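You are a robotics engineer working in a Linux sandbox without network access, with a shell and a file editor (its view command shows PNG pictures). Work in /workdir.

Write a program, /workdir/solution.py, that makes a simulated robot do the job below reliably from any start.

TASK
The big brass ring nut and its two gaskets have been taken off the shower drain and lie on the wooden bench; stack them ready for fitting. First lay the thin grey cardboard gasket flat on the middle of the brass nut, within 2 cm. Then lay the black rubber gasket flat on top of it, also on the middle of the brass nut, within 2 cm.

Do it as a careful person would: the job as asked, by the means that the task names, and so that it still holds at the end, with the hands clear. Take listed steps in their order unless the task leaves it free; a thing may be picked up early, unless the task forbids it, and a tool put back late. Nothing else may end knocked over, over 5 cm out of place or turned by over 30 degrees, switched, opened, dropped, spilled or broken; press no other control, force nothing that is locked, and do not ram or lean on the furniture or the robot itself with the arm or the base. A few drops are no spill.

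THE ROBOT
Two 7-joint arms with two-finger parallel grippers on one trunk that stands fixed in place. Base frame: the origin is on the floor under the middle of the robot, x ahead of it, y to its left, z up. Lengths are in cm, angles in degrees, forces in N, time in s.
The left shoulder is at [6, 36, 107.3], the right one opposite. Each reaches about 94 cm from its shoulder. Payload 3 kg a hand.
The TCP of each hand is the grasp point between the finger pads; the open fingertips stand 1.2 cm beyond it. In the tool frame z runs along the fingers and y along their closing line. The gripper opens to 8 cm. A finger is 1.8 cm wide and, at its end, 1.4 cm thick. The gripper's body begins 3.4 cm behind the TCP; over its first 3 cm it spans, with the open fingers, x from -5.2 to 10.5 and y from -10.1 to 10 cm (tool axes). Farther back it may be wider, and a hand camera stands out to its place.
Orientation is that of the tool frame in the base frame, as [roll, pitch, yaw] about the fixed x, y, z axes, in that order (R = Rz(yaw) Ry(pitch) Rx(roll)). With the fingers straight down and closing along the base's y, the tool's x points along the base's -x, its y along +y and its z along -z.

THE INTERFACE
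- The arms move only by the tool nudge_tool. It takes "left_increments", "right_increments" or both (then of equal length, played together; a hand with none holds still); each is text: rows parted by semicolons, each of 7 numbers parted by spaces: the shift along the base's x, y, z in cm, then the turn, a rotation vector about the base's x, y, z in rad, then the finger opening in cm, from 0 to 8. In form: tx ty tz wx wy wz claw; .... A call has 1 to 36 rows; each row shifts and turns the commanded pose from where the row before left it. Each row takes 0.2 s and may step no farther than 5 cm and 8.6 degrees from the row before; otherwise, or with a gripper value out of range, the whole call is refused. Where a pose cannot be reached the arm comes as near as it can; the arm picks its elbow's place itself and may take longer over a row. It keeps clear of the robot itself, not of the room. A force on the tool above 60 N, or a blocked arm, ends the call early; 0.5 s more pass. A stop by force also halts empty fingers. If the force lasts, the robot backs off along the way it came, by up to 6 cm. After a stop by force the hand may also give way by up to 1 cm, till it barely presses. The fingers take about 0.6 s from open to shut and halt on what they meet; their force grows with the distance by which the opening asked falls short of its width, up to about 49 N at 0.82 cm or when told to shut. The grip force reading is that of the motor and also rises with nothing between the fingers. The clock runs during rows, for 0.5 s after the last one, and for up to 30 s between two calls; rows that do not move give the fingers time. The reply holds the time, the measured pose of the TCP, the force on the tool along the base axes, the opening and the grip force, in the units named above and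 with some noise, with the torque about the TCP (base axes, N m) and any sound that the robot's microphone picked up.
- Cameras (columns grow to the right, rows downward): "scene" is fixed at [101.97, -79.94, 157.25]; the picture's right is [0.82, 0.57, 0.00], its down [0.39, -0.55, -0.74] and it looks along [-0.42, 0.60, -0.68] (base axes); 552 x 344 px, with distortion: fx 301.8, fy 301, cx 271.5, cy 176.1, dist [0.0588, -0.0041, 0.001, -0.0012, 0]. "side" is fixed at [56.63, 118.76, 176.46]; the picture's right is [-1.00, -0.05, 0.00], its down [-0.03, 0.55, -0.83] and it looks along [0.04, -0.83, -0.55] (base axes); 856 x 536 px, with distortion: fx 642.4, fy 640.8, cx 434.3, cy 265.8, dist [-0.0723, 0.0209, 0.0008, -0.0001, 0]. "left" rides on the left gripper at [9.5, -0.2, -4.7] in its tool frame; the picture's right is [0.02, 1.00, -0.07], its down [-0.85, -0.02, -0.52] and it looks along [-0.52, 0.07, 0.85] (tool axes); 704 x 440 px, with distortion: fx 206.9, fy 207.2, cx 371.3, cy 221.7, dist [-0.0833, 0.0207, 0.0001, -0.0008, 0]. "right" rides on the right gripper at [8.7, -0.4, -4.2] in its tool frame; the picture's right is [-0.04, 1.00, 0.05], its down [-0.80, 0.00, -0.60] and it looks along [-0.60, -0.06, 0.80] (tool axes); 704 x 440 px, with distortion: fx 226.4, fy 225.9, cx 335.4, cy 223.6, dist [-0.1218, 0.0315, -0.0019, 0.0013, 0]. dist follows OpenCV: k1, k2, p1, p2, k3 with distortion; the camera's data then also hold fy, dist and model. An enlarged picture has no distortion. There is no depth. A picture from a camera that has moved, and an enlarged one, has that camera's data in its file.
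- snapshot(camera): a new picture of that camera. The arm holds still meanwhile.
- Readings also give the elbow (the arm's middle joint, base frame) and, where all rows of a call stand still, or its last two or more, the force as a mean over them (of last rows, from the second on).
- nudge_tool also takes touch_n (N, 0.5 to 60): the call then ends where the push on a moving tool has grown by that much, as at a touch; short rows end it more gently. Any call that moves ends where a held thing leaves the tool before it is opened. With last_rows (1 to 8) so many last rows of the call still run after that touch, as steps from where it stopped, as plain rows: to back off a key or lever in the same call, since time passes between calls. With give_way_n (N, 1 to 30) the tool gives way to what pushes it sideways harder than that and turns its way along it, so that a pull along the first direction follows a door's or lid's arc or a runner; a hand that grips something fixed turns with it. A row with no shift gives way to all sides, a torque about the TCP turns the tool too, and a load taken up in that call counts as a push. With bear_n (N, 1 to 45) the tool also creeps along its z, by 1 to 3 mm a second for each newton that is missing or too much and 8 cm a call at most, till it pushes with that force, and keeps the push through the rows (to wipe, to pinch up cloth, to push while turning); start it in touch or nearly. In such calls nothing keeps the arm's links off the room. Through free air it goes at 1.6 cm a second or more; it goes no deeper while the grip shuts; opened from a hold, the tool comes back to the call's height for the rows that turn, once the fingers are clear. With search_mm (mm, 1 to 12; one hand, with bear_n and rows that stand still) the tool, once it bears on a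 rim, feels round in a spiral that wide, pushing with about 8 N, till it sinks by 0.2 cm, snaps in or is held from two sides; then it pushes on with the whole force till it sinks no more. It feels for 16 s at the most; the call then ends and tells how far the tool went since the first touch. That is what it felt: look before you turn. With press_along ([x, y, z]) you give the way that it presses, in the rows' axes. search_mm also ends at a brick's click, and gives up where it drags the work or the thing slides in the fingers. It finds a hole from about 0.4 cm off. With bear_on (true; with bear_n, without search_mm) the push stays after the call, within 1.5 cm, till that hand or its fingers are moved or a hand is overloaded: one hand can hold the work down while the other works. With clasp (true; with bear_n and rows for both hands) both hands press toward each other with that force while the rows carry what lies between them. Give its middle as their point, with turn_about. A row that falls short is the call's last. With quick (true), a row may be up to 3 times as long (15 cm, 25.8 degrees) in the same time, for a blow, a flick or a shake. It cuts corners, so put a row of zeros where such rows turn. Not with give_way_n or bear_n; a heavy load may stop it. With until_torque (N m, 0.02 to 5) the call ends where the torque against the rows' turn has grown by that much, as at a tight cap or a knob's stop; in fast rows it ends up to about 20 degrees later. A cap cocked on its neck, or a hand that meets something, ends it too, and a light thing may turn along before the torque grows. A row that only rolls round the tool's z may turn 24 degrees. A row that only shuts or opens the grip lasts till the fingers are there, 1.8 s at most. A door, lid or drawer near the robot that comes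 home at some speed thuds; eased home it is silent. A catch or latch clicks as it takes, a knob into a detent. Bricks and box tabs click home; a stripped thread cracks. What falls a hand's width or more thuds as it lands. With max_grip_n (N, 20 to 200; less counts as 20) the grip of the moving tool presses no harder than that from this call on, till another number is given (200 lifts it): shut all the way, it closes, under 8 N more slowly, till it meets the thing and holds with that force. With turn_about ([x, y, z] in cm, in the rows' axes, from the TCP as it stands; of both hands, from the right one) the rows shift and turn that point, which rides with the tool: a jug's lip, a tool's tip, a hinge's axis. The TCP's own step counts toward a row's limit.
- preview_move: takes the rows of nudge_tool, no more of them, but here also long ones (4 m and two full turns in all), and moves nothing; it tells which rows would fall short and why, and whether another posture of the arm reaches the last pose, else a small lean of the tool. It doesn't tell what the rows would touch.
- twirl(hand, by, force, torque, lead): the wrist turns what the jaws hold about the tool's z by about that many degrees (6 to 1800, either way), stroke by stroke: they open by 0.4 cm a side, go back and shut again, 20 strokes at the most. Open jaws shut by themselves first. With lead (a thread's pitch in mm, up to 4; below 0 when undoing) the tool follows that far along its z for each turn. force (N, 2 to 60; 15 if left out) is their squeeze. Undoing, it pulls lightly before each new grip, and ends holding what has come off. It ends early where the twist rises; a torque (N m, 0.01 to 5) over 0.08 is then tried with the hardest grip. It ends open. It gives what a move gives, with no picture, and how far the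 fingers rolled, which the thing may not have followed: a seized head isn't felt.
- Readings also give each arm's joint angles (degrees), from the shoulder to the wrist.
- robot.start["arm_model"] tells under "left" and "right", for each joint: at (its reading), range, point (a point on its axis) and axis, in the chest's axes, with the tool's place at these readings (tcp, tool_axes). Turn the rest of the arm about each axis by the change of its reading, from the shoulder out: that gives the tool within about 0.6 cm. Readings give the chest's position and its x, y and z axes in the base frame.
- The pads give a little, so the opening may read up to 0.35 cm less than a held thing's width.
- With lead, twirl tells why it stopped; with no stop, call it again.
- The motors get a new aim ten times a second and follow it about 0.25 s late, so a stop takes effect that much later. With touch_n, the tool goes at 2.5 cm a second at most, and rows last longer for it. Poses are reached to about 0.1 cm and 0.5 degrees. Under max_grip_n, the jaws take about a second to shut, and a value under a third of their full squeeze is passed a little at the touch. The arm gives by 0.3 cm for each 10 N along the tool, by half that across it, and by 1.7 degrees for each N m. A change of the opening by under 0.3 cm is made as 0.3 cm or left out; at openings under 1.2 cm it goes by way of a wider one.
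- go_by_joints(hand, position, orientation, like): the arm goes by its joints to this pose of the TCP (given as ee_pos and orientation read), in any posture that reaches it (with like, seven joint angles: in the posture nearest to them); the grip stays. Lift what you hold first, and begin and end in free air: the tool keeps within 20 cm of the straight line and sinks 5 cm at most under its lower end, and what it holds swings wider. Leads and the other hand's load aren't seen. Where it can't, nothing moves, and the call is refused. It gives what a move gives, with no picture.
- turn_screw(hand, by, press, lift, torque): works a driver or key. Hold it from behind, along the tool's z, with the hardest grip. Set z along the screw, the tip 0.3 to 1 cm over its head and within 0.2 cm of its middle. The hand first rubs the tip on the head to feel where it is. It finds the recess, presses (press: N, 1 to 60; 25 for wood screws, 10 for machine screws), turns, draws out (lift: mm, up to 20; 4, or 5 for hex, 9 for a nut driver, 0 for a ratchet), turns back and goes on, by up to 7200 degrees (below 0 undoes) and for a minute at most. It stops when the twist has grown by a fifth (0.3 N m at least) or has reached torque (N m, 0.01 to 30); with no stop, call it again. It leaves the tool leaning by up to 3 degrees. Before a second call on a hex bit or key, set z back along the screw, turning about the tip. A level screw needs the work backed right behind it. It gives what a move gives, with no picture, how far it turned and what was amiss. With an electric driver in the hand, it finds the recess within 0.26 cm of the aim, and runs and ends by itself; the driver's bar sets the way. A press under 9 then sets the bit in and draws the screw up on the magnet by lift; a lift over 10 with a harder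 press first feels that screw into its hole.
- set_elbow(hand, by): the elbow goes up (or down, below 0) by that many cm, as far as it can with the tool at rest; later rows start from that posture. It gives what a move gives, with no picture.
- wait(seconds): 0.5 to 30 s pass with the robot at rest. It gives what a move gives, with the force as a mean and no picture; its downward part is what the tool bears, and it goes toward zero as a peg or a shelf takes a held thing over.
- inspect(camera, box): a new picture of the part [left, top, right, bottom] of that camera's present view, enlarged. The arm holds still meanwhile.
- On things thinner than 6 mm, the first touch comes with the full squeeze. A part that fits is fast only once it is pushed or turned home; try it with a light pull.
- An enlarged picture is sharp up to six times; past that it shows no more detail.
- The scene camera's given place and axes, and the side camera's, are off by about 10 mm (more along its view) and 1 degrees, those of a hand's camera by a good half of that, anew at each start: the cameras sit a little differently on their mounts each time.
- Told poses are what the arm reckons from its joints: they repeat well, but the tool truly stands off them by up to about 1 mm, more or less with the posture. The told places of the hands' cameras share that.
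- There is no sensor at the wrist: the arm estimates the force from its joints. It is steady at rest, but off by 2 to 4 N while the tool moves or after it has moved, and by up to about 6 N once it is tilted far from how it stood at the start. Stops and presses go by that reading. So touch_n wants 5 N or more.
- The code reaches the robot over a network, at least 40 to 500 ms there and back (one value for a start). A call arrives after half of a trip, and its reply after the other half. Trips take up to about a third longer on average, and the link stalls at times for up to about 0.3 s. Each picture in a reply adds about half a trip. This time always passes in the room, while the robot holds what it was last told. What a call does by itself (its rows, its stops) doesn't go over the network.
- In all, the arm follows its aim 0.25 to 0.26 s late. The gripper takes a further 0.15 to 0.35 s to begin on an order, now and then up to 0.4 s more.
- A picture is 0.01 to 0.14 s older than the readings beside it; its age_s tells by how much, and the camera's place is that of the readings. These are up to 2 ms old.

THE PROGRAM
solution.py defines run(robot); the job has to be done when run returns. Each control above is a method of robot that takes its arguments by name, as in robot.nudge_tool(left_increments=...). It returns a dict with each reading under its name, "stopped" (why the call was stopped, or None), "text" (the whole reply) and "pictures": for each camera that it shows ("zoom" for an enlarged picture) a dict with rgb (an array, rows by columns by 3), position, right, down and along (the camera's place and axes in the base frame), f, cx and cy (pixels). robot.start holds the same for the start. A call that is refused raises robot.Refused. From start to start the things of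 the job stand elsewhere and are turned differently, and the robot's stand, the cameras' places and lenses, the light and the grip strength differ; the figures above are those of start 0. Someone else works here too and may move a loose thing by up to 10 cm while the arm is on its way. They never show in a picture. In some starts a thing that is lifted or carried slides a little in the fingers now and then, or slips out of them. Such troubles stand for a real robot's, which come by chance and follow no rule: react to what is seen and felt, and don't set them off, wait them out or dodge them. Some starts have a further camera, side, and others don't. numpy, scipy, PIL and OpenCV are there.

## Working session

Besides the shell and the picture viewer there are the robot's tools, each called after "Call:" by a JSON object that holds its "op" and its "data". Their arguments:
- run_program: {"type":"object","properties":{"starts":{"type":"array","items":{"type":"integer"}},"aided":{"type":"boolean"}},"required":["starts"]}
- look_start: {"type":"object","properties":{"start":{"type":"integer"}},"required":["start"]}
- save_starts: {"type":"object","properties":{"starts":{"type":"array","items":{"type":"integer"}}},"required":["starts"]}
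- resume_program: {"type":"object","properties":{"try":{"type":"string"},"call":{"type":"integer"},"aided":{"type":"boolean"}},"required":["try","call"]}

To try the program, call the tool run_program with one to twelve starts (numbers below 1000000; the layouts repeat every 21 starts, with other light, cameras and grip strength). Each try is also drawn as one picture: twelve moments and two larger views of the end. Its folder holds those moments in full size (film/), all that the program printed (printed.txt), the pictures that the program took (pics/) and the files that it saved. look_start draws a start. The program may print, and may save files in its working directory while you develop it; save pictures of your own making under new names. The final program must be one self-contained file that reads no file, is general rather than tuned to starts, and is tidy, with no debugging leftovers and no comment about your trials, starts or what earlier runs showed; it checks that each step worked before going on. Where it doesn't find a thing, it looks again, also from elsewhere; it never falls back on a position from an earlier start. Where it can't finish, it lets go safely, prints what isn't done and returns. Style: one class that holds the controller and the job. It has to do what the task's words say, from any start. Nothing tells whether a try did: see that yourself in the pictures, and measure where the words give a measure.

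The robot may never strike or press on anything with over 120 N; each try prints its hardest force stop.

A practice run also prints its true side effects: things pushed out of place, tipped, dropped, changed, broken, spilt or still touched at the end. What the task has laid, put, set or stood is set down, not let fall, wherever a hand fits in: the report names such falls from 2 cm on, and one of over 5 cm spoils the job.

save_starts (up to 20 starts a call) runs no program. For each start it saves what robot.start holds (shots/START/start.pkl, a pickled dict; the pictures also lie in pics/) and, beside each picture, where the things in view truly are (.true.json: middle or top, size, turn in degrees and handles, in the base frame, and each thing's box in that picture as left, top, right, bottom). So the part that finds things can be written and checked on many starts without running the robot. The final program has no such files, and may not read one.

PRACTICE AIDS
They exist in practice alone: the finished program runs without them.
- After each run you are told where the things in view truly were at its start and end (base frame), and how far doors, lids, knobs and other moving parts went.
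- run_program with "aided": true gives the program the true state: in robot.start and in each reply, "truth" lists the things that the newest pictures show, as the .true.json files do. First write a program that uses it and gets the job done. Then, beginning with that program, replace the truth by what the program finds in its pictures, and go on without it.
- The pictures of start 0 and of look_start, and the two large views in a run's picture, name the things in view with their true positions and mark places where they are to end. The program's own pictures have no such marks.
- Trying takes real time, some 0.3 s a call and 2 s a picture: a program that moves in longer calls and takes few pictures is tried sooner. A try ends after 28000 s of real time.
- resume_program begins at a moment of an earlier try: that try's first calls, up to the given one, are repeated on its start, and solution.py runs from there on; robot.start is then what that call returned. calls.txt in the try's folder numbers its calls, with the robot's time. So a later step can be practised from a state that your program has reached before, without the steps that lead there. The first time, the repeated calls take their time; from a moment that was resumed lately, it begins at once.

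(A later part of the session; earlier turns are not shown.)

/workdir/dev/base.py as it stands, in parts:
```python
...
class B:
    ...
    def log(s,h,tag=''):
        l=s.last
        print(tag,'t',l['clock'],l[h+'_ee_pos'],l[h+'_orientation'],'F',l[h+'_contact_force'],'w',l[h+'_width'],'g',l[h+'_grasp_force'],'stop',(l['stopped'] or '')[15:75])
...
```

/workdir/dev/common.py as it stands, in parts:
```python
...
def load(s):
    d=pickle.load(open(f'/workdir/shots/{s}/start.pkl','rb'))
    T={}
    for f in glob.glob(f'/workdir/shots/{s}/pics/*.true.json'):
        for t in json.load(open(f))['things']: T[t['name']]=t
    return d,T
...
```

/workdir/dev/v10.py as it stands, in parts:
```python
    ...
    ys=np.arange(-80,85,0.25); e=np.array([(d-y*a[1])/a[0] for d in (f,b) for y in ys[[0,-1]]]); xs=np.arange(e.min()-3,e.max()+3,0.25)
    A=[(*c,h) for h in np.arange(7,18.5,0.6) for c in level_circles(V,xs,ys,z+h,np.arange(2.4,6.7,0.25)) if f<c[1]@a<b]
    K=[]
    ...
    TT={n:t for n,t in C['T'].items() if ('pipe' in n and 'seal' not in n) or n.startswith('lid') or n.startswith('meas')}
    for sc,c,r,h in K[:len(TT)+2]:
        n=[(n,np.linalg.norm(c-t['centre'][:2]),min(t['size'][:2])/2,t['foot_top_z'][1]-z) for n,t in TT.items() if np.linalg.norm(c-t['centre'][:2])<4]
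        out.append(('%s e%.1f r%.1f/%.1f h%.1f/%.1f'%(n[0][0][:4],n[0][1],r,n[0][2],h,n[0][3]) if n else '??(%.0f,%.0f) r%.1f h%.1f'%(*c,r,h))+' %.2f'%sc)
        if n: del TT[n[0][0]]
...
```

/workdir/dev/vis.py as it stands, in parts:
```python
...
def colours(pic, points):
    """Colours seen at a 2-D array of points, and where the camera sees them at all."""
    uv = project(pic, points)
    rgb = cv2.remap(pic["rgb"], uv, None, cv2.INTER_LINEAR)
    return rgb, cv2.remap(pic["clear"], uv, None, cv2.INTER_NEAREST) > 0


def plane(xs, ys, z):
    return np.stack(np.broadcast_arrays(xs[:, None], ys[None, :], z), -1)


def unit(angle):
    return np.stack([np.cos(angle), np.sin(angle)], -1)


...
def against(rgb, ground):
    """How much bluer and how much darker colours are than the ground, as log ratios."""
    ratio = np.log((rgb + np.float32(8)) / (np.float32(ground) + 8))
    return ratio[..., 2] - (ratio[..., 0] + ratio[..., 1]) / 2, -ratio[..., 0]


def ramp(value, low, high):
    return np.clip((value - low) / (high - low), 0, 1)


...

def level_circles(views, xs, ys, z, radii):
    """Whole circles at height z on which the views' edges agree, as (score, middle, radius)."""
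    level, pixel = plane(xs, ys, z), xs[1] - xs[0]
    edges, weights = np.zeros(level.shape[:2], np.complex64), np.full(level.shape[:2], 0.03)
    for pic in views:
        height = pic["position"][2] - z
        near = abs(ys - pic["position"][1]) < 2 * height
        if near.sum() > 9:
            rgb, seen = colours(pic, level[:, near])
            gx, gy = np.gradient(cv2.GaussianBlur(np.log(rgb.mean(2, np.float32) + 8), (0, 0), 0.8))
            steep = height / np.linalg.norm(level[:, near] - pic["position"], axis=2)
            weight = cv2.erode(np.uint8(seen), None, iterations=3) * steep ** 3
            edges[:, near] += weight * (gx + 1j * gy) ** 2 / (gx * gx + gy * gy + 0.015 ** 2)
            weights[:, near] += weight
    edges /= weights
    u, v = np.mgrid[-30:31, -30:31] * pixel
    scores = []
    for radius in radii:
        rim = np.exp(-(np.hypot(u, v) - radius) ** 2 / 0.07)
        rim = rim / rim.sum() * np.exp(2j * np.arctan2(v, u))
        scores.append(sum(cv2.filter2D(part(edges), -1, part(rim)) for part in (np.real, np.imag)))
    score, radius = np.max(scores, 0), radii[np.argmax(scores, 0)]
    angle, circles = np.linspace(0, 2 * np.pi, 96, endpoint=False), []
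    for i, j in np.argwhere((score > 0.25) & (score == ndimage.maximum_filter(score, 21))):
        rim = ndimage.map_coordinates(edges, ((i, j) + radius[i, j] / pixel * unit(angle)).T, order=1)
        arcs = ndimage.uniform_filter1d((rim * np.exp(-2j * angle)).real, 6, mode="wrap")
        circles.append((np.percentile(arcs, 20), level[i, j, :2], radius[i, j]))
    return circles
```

```bash
cd /workdir; python3 - <<'E'
s=open('dev/vis.py').read()
s=s[:s.index('def level_circles')]+'''def level_circles(views, xs, ys, z, radii, least):
    """Whole circles at height z that two or more views show, as (score, middle, radius)."""
    level, pixel = plane(xs, ys, z), xs[1] - xs[0]
    edges = np.zeros((len(views), len(xs), len(ys)), np.complex64)
    for edge, pic in zip(edges, views):
        near = abs(ys - pic["position"][1]) < 2.2 * (pic["position"][2] - z)
        if near.sum() > 9:
            rgb, seen = colours(pic, level[:, near])
            gx, gy = np.gradient(cv2.GaussianBlur(np.log(rgb.mean(2, np.float32) + 8), (0, 0), 0.8))
            seen = cv2.erode(np.uint8(seen), None, iterations=3)
            edge[:, near] = seen * (gx + 1j * gy) ** 2 / (gx * gx + gy * gy + 0.014 ** 2)
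    mean = edges.sum(0) / np.maximum(np.count_nonzero(edges, 0), 3)
    u, v = np.mgrid[-30:31, -30:31] * pixel
    scores = []
    for radius in radii:
        rim = np.exp(-(np.hypot(u, v) - radius) ** 2 / 0.07)
        rim = rim / rim.sum() * np.exp(2j * np.arctan2(v, u))
        scores.append(sum(cv2.filter2D(part(mean), -1, part(rim)) for part in (np.real, np.imag)))
    score = np.max(scores, 0)
    angle, circles = np.linspace(0, 2 * np.pi, 96, endpoint=False), []
    for peak in np.argwhere((score > 0.25) & (score == ndimage.maximum_filter(score, 21))):
        i, j = np.moveaxis((peak + radii[:, None, None] / pixel * unit(angle)).round().astype(int), -1, 0)
        rims = (edges[:, i.clip(0, len(xs) - 1), j.clip(0, len(ys) - 1)] * np.exp(-2j * angle)).real
        arcs = np.sort(ndimage.uniform_filter1d(rims, 6, mode="wrap"), 0)
        whole = np.percentile(arcs[-3:].mean(0), 20, axis=1)
        if whole.max() > least:
            circles.append((whole.max(), level[(*peak,)][:2], radii[whole > 0.75 * whole.max()].max()))
    return circles
'''
open('dev/vis.py','w').write(s)
s=open('dev/v10.py').read()
s=s.replace("np.arange(2.4,6.7,0.25))","np.arange(2.2,6.9,0.25),0.2)")
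s=s.replace("    TT={","""    K=K[:4]; TT={""").replace("K[:len(TT)+2]","K[:3]+sorted([(*c,0) for c in level_circles(V,xs,ys,z+0.2,np.arange(3.8,6.2,0.2),0.1) if f+3<c[1]@a<b-3 and all(np.linalg.norm(c[1]-p)>9 for p in list(C['pl'].values())+[k[1] for k in K if k[0]>0.7])],key=lambda c:-c[0])[:2]")
open('dev/v10.py','w').write(s)
E
python3 dev/v10.py
```

```text
0 5s long e0.3 r3.2/3.1 h16.0/16.2 0.88 | ??(81,-0) r3.0 h14.8 0.59 | ??(82,-16) r3.5 h13.6 0.55 | ??(81,-59) r4.6 h0.0 0.14 
1 5s lid e0.2 r4.7/5.6 h10.6/11.1 0.98 | long e0.2 r3.2/2.8 h14.2/14.9 0.97 | ??(78,34) r2.2 h11.8 0.53 | ??(78,36) r6.2 h0.0 0.19 | ??(76,71) r3.8 h0.0 0.16 
2 6s long e0.2 r3.0/2.8 h14.2/15.5 0.97 | medi e0.2 r3.2/2.8 h11.2/12.6 0.97 | ??(59,-2) r3.5 h14.2 0.60 | meas e1.2 r4.6/5.3 h0.0/14.9 0.36 | ??(76,4) r5.8 h0.0 0.15 
3 6s long e0.1 r3.2/3.0 h15.4/15.8 0.94 | ??(69,20) r3.2 h12.4 0.67 | ??(67,-3) r3.7 h10.0 0.61 | meas e1.5 r5.0/6.0 h0.0/14.6 0.60 
4 6s lid e0.1 r5.5/6.3 h11.8/11.7 0.99 | long e0.2 r3.2/3.1 h16.0/15.9 0.93 | ??(60,-25) r3.2 h10.0 0.66 | meas e1.6 r5.2/6.2 h0.0/16.1 0.55 | ??(52,68) r6.2 h0.0 0.39 
5 6s lid e0.1 r5.2/5.4 h10.0/10.3 0.99 | ??(67,-0) r3.5 h14.2 0.50 | ??(67,-30) r3.0 h13.6 0.50 | ??(60,-4) r4.8 h0.0 0.23 
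6 5s medi e0.2 r3.2/2.9 h11.8/12.2 0.95 | long e0.2 r3.0/2.9 h14.2/15.1 0.74 | ??(72,-4) r2.5 h16.6 0.60 | ??(63,-48) r4.0 h0.0 0.11 
7 6s ??(72,-26) r3.2 h11.8 0.57 | ??(73,-18) r3.7 h11.8 0.55 | ??(72,-35) r3.0 h12.4 0.54 | ??(75,-63) r6.2 h0.0 0.11 
8 6s lid e0.1 r5.2/5.2 h9.4/9.9 0.98 | ??(53,12) r2.7 h18.4 0.61 | ??(70,6) r2.7 h14.8 0.61 | ??(81,-75) r5.0 h0.0 0.13 
9 5s long e0.1 r3.2/3.0 h15.4/15.6 0.92 | ??(71,3) r3.2 h16.0 0.63 | ??(57,3) r3.5 h12.4 0.58 | ??(57,2) r5.6 h0.0 0.16 | ??(59,-51) r4.4 h0.0 0.11 
10 5s long e0.1 r3.0/2.8 h14.2/14.8 0.97 | shor e0.2 r3.0/2.8 h9.4/10.0 0.92 | ??(73,-1) r3.5 h14.2 0.61 | ??(66,-43) r5.2 h0.0 0.35 | ??(66,-62) r5.4 h0.0 0.33 
11 5s medi e0.1 r3.2/2.9 h11.2/11.9 0.97 | long e0.2 r3.2/2.9 h14.2/14.8 0.94 | ??(60,-12) r3.7 h12.4 0.59 | ??(56,44) r5.2 h0.0 0.10 
12 5s shor e0.2 r3.2/2.9 h9.4/9.7 0.97 | ??(63,28) r3.0 h14.8 0.61 | ??(73,22) r3.0 h13.0 0.59 | ??(67,14) r4.4 h0.0 0.22 | ??(70,14) r4.4 h0.0 0.17 
13 5s lid e0.2 r5.5/5.3 h10.0/9.9 0.99 | long e0.1 r3.2/2.8 h14.2/14.1 0.96 | ??(79,-25) r2.7 h16.6 0.67 | ??(85,-26) r6.2 h0.0 0.45 | ??(86,-63) r4.8 h0.0 0.12 
14 4s shor e0.2 r3.5/3.1 h10.6/10.6 0.97 | ??(71,-12) r3.7 h10.0 0.64 | ??(78,-27) r3.2 h14.2 0.63 | meas e1.5 r5.4/6.3 h0.0/14.9 0.83 
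15 6s lid e0.1 r5.5/5.3 h10.0/10.1 0.99 | ??(72,-23) r3.0 h13.0 0.67 | ??(81,-26) r3.5 h10.6 0.62 | ??(81,-20) r5.8 h0.0 0.47 | ??(83,1) r6.2 h0.0 0.45 
16 6s medi e0.1 r3.2/3.0 h12.4/12.8 0.98 | ??(59,-2) r3.0 h15.4 0.48 | ??(71,-32) r2.5 h17.8 0.46 | ??(74,-57) r6.2 h0.0 0.20 | ??(63,-23) r4.0 h0.0 0.13 
17 6s ??(55,13) r3.0 h17.8 0.62 | ??(71,9) r2.5 h16.6 0.58 | ??(71,-10) r2.5 h17.2 0.54 | ??(56,6) r4.0 h0.0 0.14 | ??(80,2) r5.0 h0.0 0.10 
18 5s shor e0.1 r3.7/3.0 h10.0/10.7 0.96 | medi e0.2 r3.0/3.0 h12.4/12.7 0.96 | ??(76,-28) r3.0 h14.2 0.56 | meas e1.8 r5.6/6.5 h0.0/15.9 0.59 | ??(75,-64) r5.0 h0.0 0.32 
19 5s long e0.1 r3.5/3.1 h16.0/16.6 0.92 | ??(80,3) r3.5 h15.4 0.66 | ??(65,2) r3.7 h10.6 0.65 | ??(77,-19) r4.2 h0.0 0.32 | ??(71,-1) r4.2 h0.0 0.24 
20 5s lid e0.1 r5.7/6.2 h11.2/11.8 0.98 | long e0.0 r3.5/3.1 h16.0/15.9 0.94 | ??(80,1) r3.0 h16.0 0.93 
23 6s medi e0.0 r3.2/2.8 h11.2/11.3 0.95 | long e0.2 r3.2/2.8 h14.2/14.2 0.95 | ??(59,-1) r3.0 h14.2 0.63 | meas e1.3 r4.2/5.3 h0.0/13.6 0.35 | ??(72,6) r4.6 h0.0 0.26 
24 6s long e0.2 r3.2/3.0 h15.4/15.7 0.95 | ??(69,10) r3.5 h13.6 0.67 | ??(69,20) r3.2 h12.4 0.64 | meas e1.2 r5.0/6.0 h0.0/14.5 0.69 | ??(57,11) r4.4 h0.0 0.30 
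39 5s shor e0.1 r3.5/3.0 h10.6/11.6 0.97 | medi e0.1 r3.2/3.0 h12.4/13.6 0.95 | ??(56,-5) r2.7 h18.4 0.64 | meas e1.7 r5.4/6.5 h0.0/16.8 0.50 | ??(74,-26) r4.4 h0.0 0.22 
```

```bash
cd /workdir; python3 - <<'E'
s=open('dev/vis.py').read()
s=s.replace('''        arcs = np.sort(ndimage.uniform_filter1d(rims, 6, mode="wrap"), 0)
        whole = np.percentile(arcs[-3:].mean(0), 20, axis=1)
''','''        arcs = ndimage.uniform_filter1d(rims, 6, mode="wrap")
        whole = np.sort(np.percentile(arcs, 25, axis=2), 0)[-2]
''')
open('dev/vis.py','w').write(s)
E
sed -i 's/if k\[0\]>0.7/if k[0]>0.5/' dev/v10.py; python3 dev/v10.py | sed 's/ e0\.[0-3]//g'
```

```text
0 5s long r3.0/3.1 h16.0/16.2 0.87 | ??(82,-16) r2.5 h13.6 0.37 | ??(92,-32) r2.2 h9.4 0.27 | ??(81,-59) r4.4 h0.0 0.16 
1 5s lid r4.7/5.6 h10.6/11.1 0.98 | long r3.0/2.8 h14.2/14.9 0.89 | ??(67,18) r2.2 h17.8 0.42 | ??(57,54) r4.2 h0.0 0.12 
2 6s medi r3.0/2.8 h11.2/12.6 0.94 | long r3.0/2.8 h14.2/15.5 0.92 | ??(58,-2) r2.7 h15.4 0.53 | meas e1.2 r4.6/5.3 h0.0/14.9 0.31 
3 6s long r3.2/3.0 h15.4/15.8 0.91 | ??(69,21) r3.0 h13.6 0.53 | ??(69,9) r3.0 h13.6 0.47 | meas e1.5 r5.0/6.0 h0.0/14.6 0.57 
4 6s lid r5.5/6.3 h11.8/11.7 0.99 | long r3.0/3.1 h16.0/15.9 0.88 | ??(37,8) r2.5 h17.2 0.73 | meas e1.6 r5.2/6.2 h0.0/16.1 0.41 | ??(34,20) r4.6 h0.0 0.12 
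5 6s lid r4.7/5.4 h10.0/10.3 0.99 | ??(67,-29) r2.7 h13.0 0.45 | ??(67,-0) r3.2 h14.2 0.31 | ??(60,-4) r4.8 h0.0 0.19 
6 6s medi r3.2/2.9 h11.8/12.2 0.86 | long e0.4 r2.5/2.9 h14.8/15.1 0.75 | ??(85,-18) r3.5 h8.8 0.43 | ??(63,-48) r4.0 h0.0 0.16 
7 6s ??(72,-26) r3.0 h11.8 0.77 | ??(72,-34) r2.7 h10.6 0.72 | ??(81,-30) r3.5 h10.6 0.42 
8 6s lid r5.0/5.2 h9.4/9.9 0.98 | ??(54,12) r2.7 h17.8 0.91 | ??(85,-53) r3.0 h16.0 0.27 
9 6s long r2.7/3.0 h15.4/15.6 0.94 | ??(56,3) r3.2 h13.0 0.59 | ??(86,-58) r2.7 h17.8 0.31 
10 5s long r3.0/2.8 h14.2/14.8 0.96 | shor r3.0/2.8 h9.4/10.0 0.84 | ??(69,30) r2.2 h17.8 0.45 | ??(68,-24) r4.8 h0.0 0.13 
11 5s medi r3.0/2.9 h11.8/11.9 0.96 | long r3.0/2.9 h14.2/14.8 0.88 | ??(60,-14) r2.2 h14.2 0.54 
12 5s shor r2.7/2.9 h9.4/9.7 0.96 | ??(63,29) r3.0 h14.2 0.70 | ??(75,30) r2.2 h17.8 0.62 | ??(67,14) r4.2 h0.0 0.17 | ??(68,53) r5.2 h0.0 0.11 
13 6s lid r4.7/5.3 h10.0/9.9 0.98 | long r3.0/2.8 h14.2/14.1 0.93 | ??(79,-25) r2.7 h16.6 0.89 | ??(86,-63) r4.8 h0.0 0.16 
14 5s shor r3.2/3.1 h10.6/10.6 0.90 | ??(75,12) r2.5 h16.6 0.62 | ??(62,3) r3.2 h13.6 0.53 | meas e1.5 r5.4/6.3 h0.0/14.9 0.59 
15 7s lid r5.2/5.3 h10.0/10.1 0.98 | ??(72,-23) r3.0 h11.8 0.75 | ??(72,-33) r3.0 h11.8 0.75 
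16 7s medi r3.2/3.0 h12.4/12.8 0.97 | ??(59,-2) r3.0 h15.4 0.36 | ??(86,-2) r3.0 h8.8 0.23 | ??(63,-23) r4.0 h0.0 0.10 
17 7s ??(55,13) r3.0 h17.8 0.88 | ??(85,-16) r2.7 h10.0 0.27 | ??(67,34) r2.7 h17.8 0.23 
18 6s medi r2.7/3.0 h12.4/12.7 0.95 | shor r3.2/3.0 h10.0/10.7 0.88 | ??(56,-5) r2.2 h17.8 0.69 | meas e1.8 r5.2/6.5 h0.0/15.9 0.31 | ??(74,-26) r4.4 h0.0 0.13 
19 5s long r3.5/3.1 h16.0/16.6 0.89 | ??(65,2) r3.7 h11.2 0.65 | ??(78,-21) r2.5 h17.2 0.31 
20 6s lid r5.7/6.2 h11.2/11.8 0.98 | long r3.2/3.1 h16.0/15.9 0.84 | ??(80,1) r2.7 h16.0 0.84 
23 7s medi r3.2/2.8 h11.2/11.3 0.94 | long r2.7/2.8 h14.2/14.2 0.91 | ??(59,-1) r3.0 h14.2 0.55 | meas e1.3 r4.2/5.3 h0.0/13.6 0.21 | ??(72,6) r4.6 h0.0 0.21 
24 7s long r3.2/3.0 h15.4/15.7 0.91 | ??(69,10) r3.2 h13.6 0.53 | ??(69,20) r3.0 h12.4 0.47 | meas e1.2 r5.0/6.0 h0.0/14.5 0.61 | ??(57,11) r4.2 h0.0 0.21 
39 5s medi r3.2/3.0 h12.4/13.6 0.95 | shor r3.2/3.0 h10.0/11.6 0.91 | ??(56,-5) r2.2 h18.4 0.88 | meas e1.7 r5.2/6.5 h0.0/16.8 0.21 | ??(74,-26) r4.4 h0.0 0.12 
```

```bash
cd /workdir; python3 - <<'E'
s=open('dev/vis.py').read()
s=s[:s.index('def level_circles')]+'''def level_circles(views, xs, ys, z, radii, least, filled):
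    """Whole circles at height z on which the views agree, as (score, middle, radius)."""
    level, pixel = plane(xs, ys, z), xs[1] - xs[0]
    edges, (weights, foreign, count) = np.zeros(level.shape[:2], np.complex64), np.zeros((3, len(xs), len(ys)))
    for pic in views:
        height = pic["position"][2] - z
        near = abs(ys - pic["position"][1]) < 2.2 * height
        if near.sum() > 9:
            rgb, seen = colours(pic, level[:, near])
            gx, gy = np.gradient(cv2.GaussianBlur(np.log(rgb.mean(2, np.float32) + 8), (0, 0), 0.8))
            steep = height / np.linalg.norm(level[:, near] - pic["position"], axis=2)
            weight = cv2.erode(np.uint8(seen), None, iterations=3) * steep ** 3
            edges[:, near] += weight * (gx + 1j * gy) ** 2 / (gx * gx + gy * gy + 0.013 ** 2)
            weights[:, near] += weight
            foreign[:, near] += seen * not_wood(rgb, pic["wood"])
            count[:, near] += seen
    edges /= weights + 0.03
    foreign = cv2.blur(foreign / np.maximum(count, 1), (13, 13))
    u, v = np.mgrid[-30:31, -30:31] * pixel
    scores = []
    for radius in radii:
        rim = np.exp(-(np.hypot(u, v) - radius) ** 2 / 0.07)
        rim = rim / rim.sum() * np.exp(2j * np.arctan2(v, u))
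        scores.append(sum(cv2.filter2D(part(edges), -1, part(rim)) for part in (np.real, np.imag)))
    score = np.max(scores, 0)
    angle, circles = np.linspace(0, 2 * np.pi, 96, endpoint=False), []
    for i, j in np.argwhere((score > 0.25) & (score == ndimage.maximum_filter(score, 21))):
        rims = np.moveaxis((i, j) + radii[:, None, None] / pixel * unit(angle), -1, 0)
        rims = (ndimage.map_coordinates(edges, rims, order=1) * np.exp(-2j * angle)).real
        whole = np.percentile(ndimage.uniform_filter1d(rims, 6, mode="wrap"), 20, axis=1)
        if whole.max() > least and foreign[i, j] >= filled:
            circles.append((whole.max(), level[i, j, :2], radii[whole > 0.6 * whole.max()].max(), foreign[i,j]))
    return circles


def not_wood(rgb, wood):
    blue, dark = against(rgb, wood)
    return np.maximum(ramp(blue, 0.05, 0.2), ramp(dark, 0.45, 0.85))
'''
open('dev/vis.py','w').write(s)
s=open('dev/v10.py').read()
s=s.replace("0.25),0.2)","0.25),0.2,0.45)").replace("0.2),0.1)","0.2),0.1,0)").replace("for sc,c,r,h in","for sc,c,r,fo,h in").replace("' %.2f'%sc","' %.2f f%.2f'%(sc,fo)")
open('dev/v10.py','w').write(s)
E
python3 dev/v10.py | sed 's/ e0\.[0-3]//g'
```

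```text
0 5s long r3.0/3.1 h16.0/16.2 0.85 f1.00 | ??(82,-16) r3.0 h18.4 0.67 f0.69 | ??(81,-50) r2.7 h18.4 0.62 f0.45 
1 6s long r3.2/2.8 h14.2/14.9 0.83 f1.00 | lid e0.6 r5.2/5.6 h10.0/11.1 0.80 f1.00 | ??(62,-12) r2.7 h18.4 0.56 f0.49 
2 7s long r3.0/2.8 h14.2/15.5 0.89 f0.99 | medi r3.2/2.8 h11.2/12.6 0.87 f0.99 | ??(74,16) r2.7 h18.4 0.67 f0.70 | meas e1.2 r4.6/5.3 h0.0/14.9 0.26 f0.20 
3 7s long r3.2/3.0 h15.4/15.8 0.84 f0.99 | ??(79,13) r2.2 h18.4 0.59 f0.75 | ??(75,42) r2.5 h18.4 0.48 f0.55 | meas e1.5 r5.2/6.0 h0.0/14.6 0.46 f0.18 
4 6s lid r5.5/6.3 h11.8/11.7 0.97 f1.00 | long r3.5/3.1 h16.0/15.9 0.86 f1.00 | ??(60,-22) r2.5 h18.4 0.58 f0.57 | meas e1.6 r5.2/6.2 h0.0/16.1 0.33 f0.21 | ??(47,47) r4.2 h0.0 0.15 f0.03 
5 7s lid r5.2/5.4 h10.0/10.3 0.95 f1.00 | ??(76,-16) r2.5 h18.4 0.66 f0.73 | ??(69,-17) r2.5 h18.4 0.59 f0.70 | ??(60,-4) r4.8 h0.0 0.14 f0.38 | ??(66,-73) r4.6 h0.0 0.12 f0.97 
6 7s medi r3.0/2.9 h11.8/12.2 0.81 f1.00 | long r3.0/2.9 h14.8/15.1 0.75 f1.00 | ??(75,-16) r2.7 h18.4 0.67 f0.70 
7 7s ??(70,-16) r2.7 h17.8 0.58 f0.46 | ??(58,-24) r3.2 h17.2 0.57 f0.63 | ??(70,-35) r2.7 h17.8 0.56 f0.47 
8 7s lid r5.0/5.2 h9.4/9.9 0.91 f1.00 | ??(70,-11) r2.5 h18.4 0.65 f0.80 | ??(70,8) r2.5 h18.4 0.55 f0.83 
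9 6s long r3.2/3.0 h15.4/15.6 0.78 f1.00 | ??(71,-15) r3.0 h17.2 0.71 f0.65 | ??(55,65) r2.7 h16.6 0.67 f0.61 
10 6s long r3.0/2.8 h14.2/14.8 0.90 f0.97 | shor r3.0/2.8 h9.4/10.0 0.85 f0.98 | ??(74,-16) r2.5 h18.4 0.73 f0.73 | ??(66,-43) r5.2 h0.0 0.15 f0.19 
11 6s long r3.0/2.9 h14.2/14.8 0.86 f1.00 | medi r3.0/2.9 h11.2/11.9 0.84 f1.00 | ??(76,-47) r3.0 h16.0 0.61 f0.45 
12 5s shor r3.2/2.9 h9.4/9.7 0.92 f1.00 | ??(75,13) r2.7 h18.4 0.68 f0.73 | ??(62,8) r2.5 h18.4 0.55 f0.62 
13 6s lid r4.7/5.3 h10.0/9.9 0.94 f1.00 | long r3.2/2.8 h14.2/14.1 0.81 f1.00 | ??(80,-42) r2.7 h17.8 0.68 f0.70 
14 5s shor r3.2/3.1 h10.6/10.6 0.82 f0.99 | ??(79,-14) r2.7 h18.4 0.78 f0.74 | ??(56,14) r3.5 h14.8 0.50 f0.52 | meas e1.5 r5.4/6.3 h0.0/14.9 0.54 f0.28 
15 7s lid r5.2/5.3 h10.0/10.1 0.93 f1.00 | ??(82,-23) r2.5 h18.4 0.57 f0.60 | ??(62,-31) r2.7 h18.4 0.56 f0.58 
16 7s medi r3.2/3.0 h12.4/12.8 0.91 f1.00 | ??(51,-45) r3.0 h18.4 0.73 f0.72 | ??(59,-61) r2.7 h18.4 0.72 f0.70 
17 6s ??(72,-9) r3.2 h16.6 0.59 f0.78 | ??(72,11) r2.7 h18.4 0.59 f0.72 | ??(68,17) r2.7 h18.4 0.54 f0.73 
18 5s medi r3.2/3.0 h12.4/12.7 0.88 f0.99 | shor r3.2/3.0 h10.6/10.7 0.80 f1.00 | ??(51,25) r3.0 h18.4 0.71 f0.50 | meas e1.8 r5.4/6.5 h0.0/15.9 0.35 f0.44 | ??(74,-63) r4.4 h0.0 0.15 f0.40 
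19 5s long r3.2/3.1 h16.0/16.6 0.86 f1.00 | ??(81,-14) r3.0 h18.4 0.71 f0.76 | ??(78,14) r3.0 h18.4 0.53 f0.60 | ??(71,-1) r4.0 h0.0 0.11 f0.03 
20 6s lid r6.0/6.2 h11.2/11.8 0.94 f1.00 | long r3.2/3.1 h16.0/15.9 0.80 f0.99 | ??(54,-36) r4.0 h13.0 0.71 f0.50 
23 6s medi r3.0/2.8 h11.2/11.3 0.86 f0.99 | long r3.0/2.8 h14.2/14.2 0.83 f1.00 | ??(73,16) r2.7 h18.4 0.74 f0.70 | meas e1.2 r4.4/5.3 h0.0/13.6 0.21 f0.30 | ??(72,6) r4.6 h0.0 0.12 f0.00 
24 7s long r3.2/3.0 h15.4/15.7 0.81 f1.00 | ??(79,14) r3.0 h17.8 0.64 f0.74 | meas e0.5 r2.5/6.0 h18.4/14.5 0.59 f0.45 | ??(57,11) r4.2 h0.0 0.14 f0.25 
39 6s medi r3.2/3.0 h12.4/13.6 0.86 f0.96 | shor r3.2/3.0 h10.6/11.6 0.82 f0.99 | ??(79,-13) r3.0 h18.4 0.67 f0.75 | meas e1.7 r5.4/6.5 h0.0/16.8 0.30 f0.43 
```

```bash
cd /workdir
cat runs/011_start10/log.txt | head -20; grep -h '^C' runs/011_start*/log.txt | cut -c1-50 | head -24; sed -n '/^def run/,$p' runs/010_start19/solution.py; cut -c1-170 runs/010_start19/printed.txt | sed 's/\[[-0-9., ]*\] F/F/' | tail -28; python3 - <<'E'
import sys; sys.path.insert(0,'dev')
from common import *
from scipy.spatial.transform import Rotation as Rot
o=[]
for s in range(40):
    d,T=load(s)
    for h in ('left','right'):
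        p=d['pictures'][h]; o.append([*Rot.from_euler('xyz',d[h+'_orientation'],degrees=True).inv().apply(np.array(p['position'])-d[h+'_ee_pos']),*d[h+'_ee_pos'],p['f'],(d[h+'_orientation'][2])%360, 'dist' in p, len(p.get('dist',[]))]); m=p.get('model')
print(np.percentile(o,[0,5,50,95,100],axis=0).round(1),m, [(j['range']) for j in d['arm_model']['left']['joints']] if 'joints' in d['arm_model']['left'] else d['arm_model']['left'].keys())
E
```

```text
A zt 76.17 w 1.09 g 25 w2 1.09 ok [ 0.  -0.1] 0.0
B zt 76.19 w 1.05 g 50 w2 1.05 ok [ 0.  -0.1] 0.0
C zt 76.18 w 1.09 g 25 w2 1.09 ok [ 0. -0.] 1.0
A zt 76.18 w 1.07 g 26 w2 1.07 ok [ 0.1 -0. ] 2.0
B zt 76.19 w 1.05 g 50 w2 1.05 ok [-0. -0.] 0.0
C zt 76.20 w 1.09 g 20 w2 1.09 ok [-0. -0.] -1.0
A zt 76.18 w 1.07 g 25 w2 1.07 ok [ 0. -0.] 1.0
B zt 76.17 w 1.05 g 50 w2 1.05 ok [-0.  0.] 0.0
C zt 76.18 w 1.07 g 20 w2 1.07 ok [ 0. -0.] 0.0
A zt 76.17 w 1.07 g 24 w2 1.07 ok [-0. -0.] 1.0
B zt 76.18 w 1.05 g 50 w2 1.05 ok [ 0. -0.] 0.0
C zt 76.21 w 0.90 g 0 w2 0.90 MISS [-0.3  0. ] 0.0
A zt 76.20 w 0.00 g 11 w2 0.00 MISS [ 0.3 -0. ] 4.0
B zt 76.16 w 0.00 g 38 w2 0.00 MISS [0.4 0.5] 8.0
C zt 76.22 w 1.09 g 20 w2 1.09 ok [ 0.2 -0. ] 0.0
A zt 76.18 w 1.09 g 20 w2 1.09 ok [-0. -0.] 1.0
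B zt 76.19 w 1.05 g 50 w2 1.05 ok [ 0.  -0.1] 0.0
C zt 76.19 w 1.07 g 25 w2 1.07 ok [ 0. -0.] 1.0
C zt 85.58 w 1.19 g 20 w2 1.19 ok [ 0.  -0.1] 1.0
C zt 85.56 w 1.23 g 18 w2 0.88 LOST1 True [0.6 1.1
C zt 85.57 w 1.23 g 18 w2 1.54 LOST1 True [-0.6 -2
C zt 85.57 w 1.23 g 18 w2 1.23 ok [ 0.  -0.1] -1.0
C zt 85.57 w 1.23 g 17 w2 1.23 ok [-0.  -0.1] 1.0
C zt 85.56 w 1.23 g 18 w2 1.05 LOST0 True [-0.  -0
C zt 76.18 w 1.09 g 25 w2 1.09 ok [ 0. -0.] 1.0
C zt 76.20 w 1.09 g 20 w2 1.09 ok [-0. -0.] -1.0
C zt 76.18 w 1.07 g 20 w2 1.07 ok [ 0. -0.] 0.0
C zt 76.21 w 0.90 g 0 w2 0.90 MISS [-0.3  0. ] 0.0
C zt 76.22 w 1.09 g 20 w2 1.09 ok [ 0.2 -0. ] 0.0
C zt 76.19 w 1.07 g 25 w2 1.07 ok [ 0. -0.] 1.0
C zt 76.73 w 1.10 g 20 w2 0.91 LOST1 True [-1.  -2
C zt 76.74 w 1.06 g 34 w2 0.91 LOST0 True [0.  0.1
C zt 76.72 w 1.06 g 32 w2 1.06 ok [-0.  0.] -1.0
C zt 76.72 w 1.10 g 19 w2 1.10 ok [-0.   0.1] 1.0
C zt 74.90 w 1.06 g 25 w2 0.88 LOST0 True [0.1 0.1
C zt 74.91 w 1.04 g 27 w2 0.86 LOST0 True [-0.   0
C zt 74.91 w 1.06 g 26 w2 0.86 LOST1 True [ 0.  -2
C zt 74.90 w 1.06 g 26 w2 1.06 ok [-0.1  0. ] 0.0
C zt 74.91 w 1.06 g 26 w2 0.88 LOST2 True [-0.1  2
C zt 74.90 w 1.04 g 27 w2 0.92 LOST1 True [-0.1 -1
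C zt 82.02 w 1.19 g 19 w2 0.99 LOST0 True [0.  0.2
C zt 82.02 w 1.19 g 19 w2 1.07 LOST2 True [0.  2.6
def run(robot):
    b=B(robot); log=b.log; b.log=lambda h,tag='': log(h,tag) if tag else None
    n=b.T['brass lock nut']; N=np.array(n['centre']); z=n['foot_top_z'][0]; H=n['size'][0]*0.121
    b.move('right',[45,-45,z+28],down(0))
    for h,name,sg,top in [('left','cardboard gasket',1,H),('right','flat rubber gasket',-1,H+0.15)]:
        t=b.T[name]; c=np.array(t['centre']); R=t['size'][0]/2
        u=np.array([0,sg*R*0.89,0]); g=c+u
        b.move(h,[g[0],g[1],z+24],down(0),claw=3)
        for k in range(3):
            b.move(h,[g[0],g[1],z+2.5],down(0),claw=3)
            b.move(h,[g[0],g[1],z+0.5],down(0),step=0.15,touch_n=6,tag='touch'); zt=b.pose(h)[0][2]
            b.move(h,claw=1.7,still=2,max_grip_n=20,tag='pre')
            b.move(h,claw=0,still=4,max_grip_n=20,tag='shut')
            if b.last[h+'_width']>0.5: break
        b.snap(h)
        hh=3 if h=='left' else 6.5
        b.move(h,[g[0],g[1],zt+hh],step=0.7); b.snap(h)
        p=N+u
        b.move(h,[p[0],p[1]+sg*12,zt+hh],step=1.5,tag='near'); b.snap(h)
        b.move(h,[p[0],p[1],zt+hh],step=1.5,tag='over'); b.snap(h)
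        b.move(h,[p[0],p[1],zt+top+0.12],step=0.3,touch_n=6,still=1,tag='down'); b.snap(h)
        b.move(h,claw=2.2,still=2,tag='open')
        b.move(h,[p[0],p[1],zt+6],step=0.7); b.snap(h)
        b.move(h,[p[0],p[1],zt+24]); b.snap(h)
        b.move(h,[45,sg*50,z+28])
touch t 11.9 [69.8, 64.63, 83.71] F [1.3, -2.9, 2.0] w 3.02 g 0.1 stop 12 (left hand): the force on the tool changed by as much as 
pre t 13.7 [69.8, 64.63, 83.71] F [1.3, -3.2, 1.9] w 1.75 g 0.1 stop 
shut t 15.9 [69.8, 64.63, 83.71] F [1.4, -3.0, 1.7] w 1.22 g 15.6 stop 
    [('cardb', [69.7, 59.6, 82.6], 0), ('brass', [69.0, 8.6, 83.2], 0), ('flat ', [75.9, -9.3, 82.7], 0)]
    [('cardb', [69.7, 59.5, 85.5], 1), ('brass', [69.0, 8.6, 83.2], 0), ('flat ', [75.9, -9.3, 82.7], 0)]
near t 24.7 [68.97, 25.85, 86.69] F [0.5, -1.3, 0.4] w 1.22 g 16.6 stop 
    [('cardb', [68.9, 20.8, 85.5], 1), ('brass', [69.0, 8.6, 83.2], 0), ('flat ', [75.9, -9.3, 82.7], 0)]
over t 27.8 [69.02, 13.67, 86.62] F [0.6, -1.2, 0.2] w 1.22 g 16.0 stop 
    [('cardb', [68.9, 8.6, 85.5], 1), ('brass', [69.0, 8.6, 83.2], 0), ('flat ', [75.9, -9.3, 82.7], 0)]
down t 30.3 [68.99, 13.65, 85.25] F [0.5, -1.1, 1.9] w 1.22 g 16.3 stop 
    [('cardb', [68.9, 8.6, 84.1], 1), ('brass', [69.0, 8.6, 83.2], 0), ('flat ', [75.9, -9.3, 82.7], 0)]
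open t 32.6 [69.0, 13.65, 85.26] F [0.4, -1.1, 1.8] w 2.22 g 0.0 stop 
    [('cardb', [68.9, 8.6, 83.9], 0), ('brass', [69.0, 8.6, 83.2], 0), ('flat ', [75.9, -9.3, 82.7], 0)]
    [('cardb', [68.9, 8.6, 83.9], 0), ('brass', [69.0, 8.6, 83.2], 0), ('flat ', [75.9, -9.3, 82.7], 0)]
touch t 50.7 [75.89, -14.35, 83.69] F [0.1, 0.4, -0.4] w 2.98 g 0.3 stop 14 (right hand): the force on the tool changed by as much as
pre t 52.6 [75.91, -14.38, 83.71] F [0.5, -0.7, -0.4] w 1.67 g 0.0 stop 
shut t 54.8 [75.91, -14.38, 83.71] F [0.5, -0.5, -0.5] w 1.23 g 15.8 stop 
    [('cardb', [68.9, 8.6, 83.9], 0), ('brass', [69.0, 8.6, 83.2], 0), ('flat ', [75.9, -9.3, 82.7], 0)]
    [('cardb', [68.9, 8.6, 83.9], 0), ('brass', [69.0, 8.6, 83.2], 0), ('flat ', [75.9, -9.6, 87.8], 26)]
near t 60.8 [69.03, -8.47, 90.22] F [-0.2, 2.2, -1.4] w 1.23 g 15.5 stop 
    [('cardb', [68.9, 8.6, 83.9], 0), ('brass', [69.0, 8.6, 83.2], 0), ('flat ', [69.1, -3.7, 87.9], 26)]
over t 63.8 [69.01, 3.5, 90.2] F [0.9, 0.1, 0.5] w 1.23 g 16.4 stop 
    [('cardb', [68.9, 8.6, 83.9], 0), ('brass', [69.0, 8.6, 83.2], 0), ('flat ', [69.0, 8.2, 87.9], 26)]
down t 68.6 [69.03, 3.49, 85.31] F [0.0, 0.3, 0.2] w 1.23 g 16.2 stop 
    [('cardb', [68.8, 9.2, 83.9], 0), ('brass', [69.0, 8.6, 83.2], 0), ('flat ', [69.0, 8.6, 84.2], 0)]
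open t 70.9 [69.03, 3.49, 85.32] F [0.0, 0.3, 0.2] w 2.22 g 0.1 stop 
    [('cardb', [68.8, 9.2, 83.9], 0), ('brass', [69.0, 8.6, 83.2], 0), ('flat ', [69.0, 8.6, 84.2], 0)]
    [('cardb', [68.8, 9.2, 83.9], 0), ('brass', [69.0, 8.6, 83.2], 0), ('flat ', [69.0, 8.6, 84.2], 0)]
[[  8.3  -0.6  -4.8  24.6 -44.1  91.7 183.2 179.7   1.    5. ]
 [  8.4  -0.5  -4.8  39.1 -36.9  93.8 190.  179.9   1.    5. ]
 [  8.8  -0.   -4.4  53.2   1.6 102.5 221.  180.    1.    5. ]
 [  9.4   0.6  -4.   65.3  71.7 109.8 251.3 180.1   1.    5. ]
 [  9.7   0.7  -3.9  68.   83.  112.4 381.1 180.2   1.    5. ]] radial dict_keys(['at', 'range', 'point', 'axis', 'slides', 'tcp', 'tool_axes'])
```

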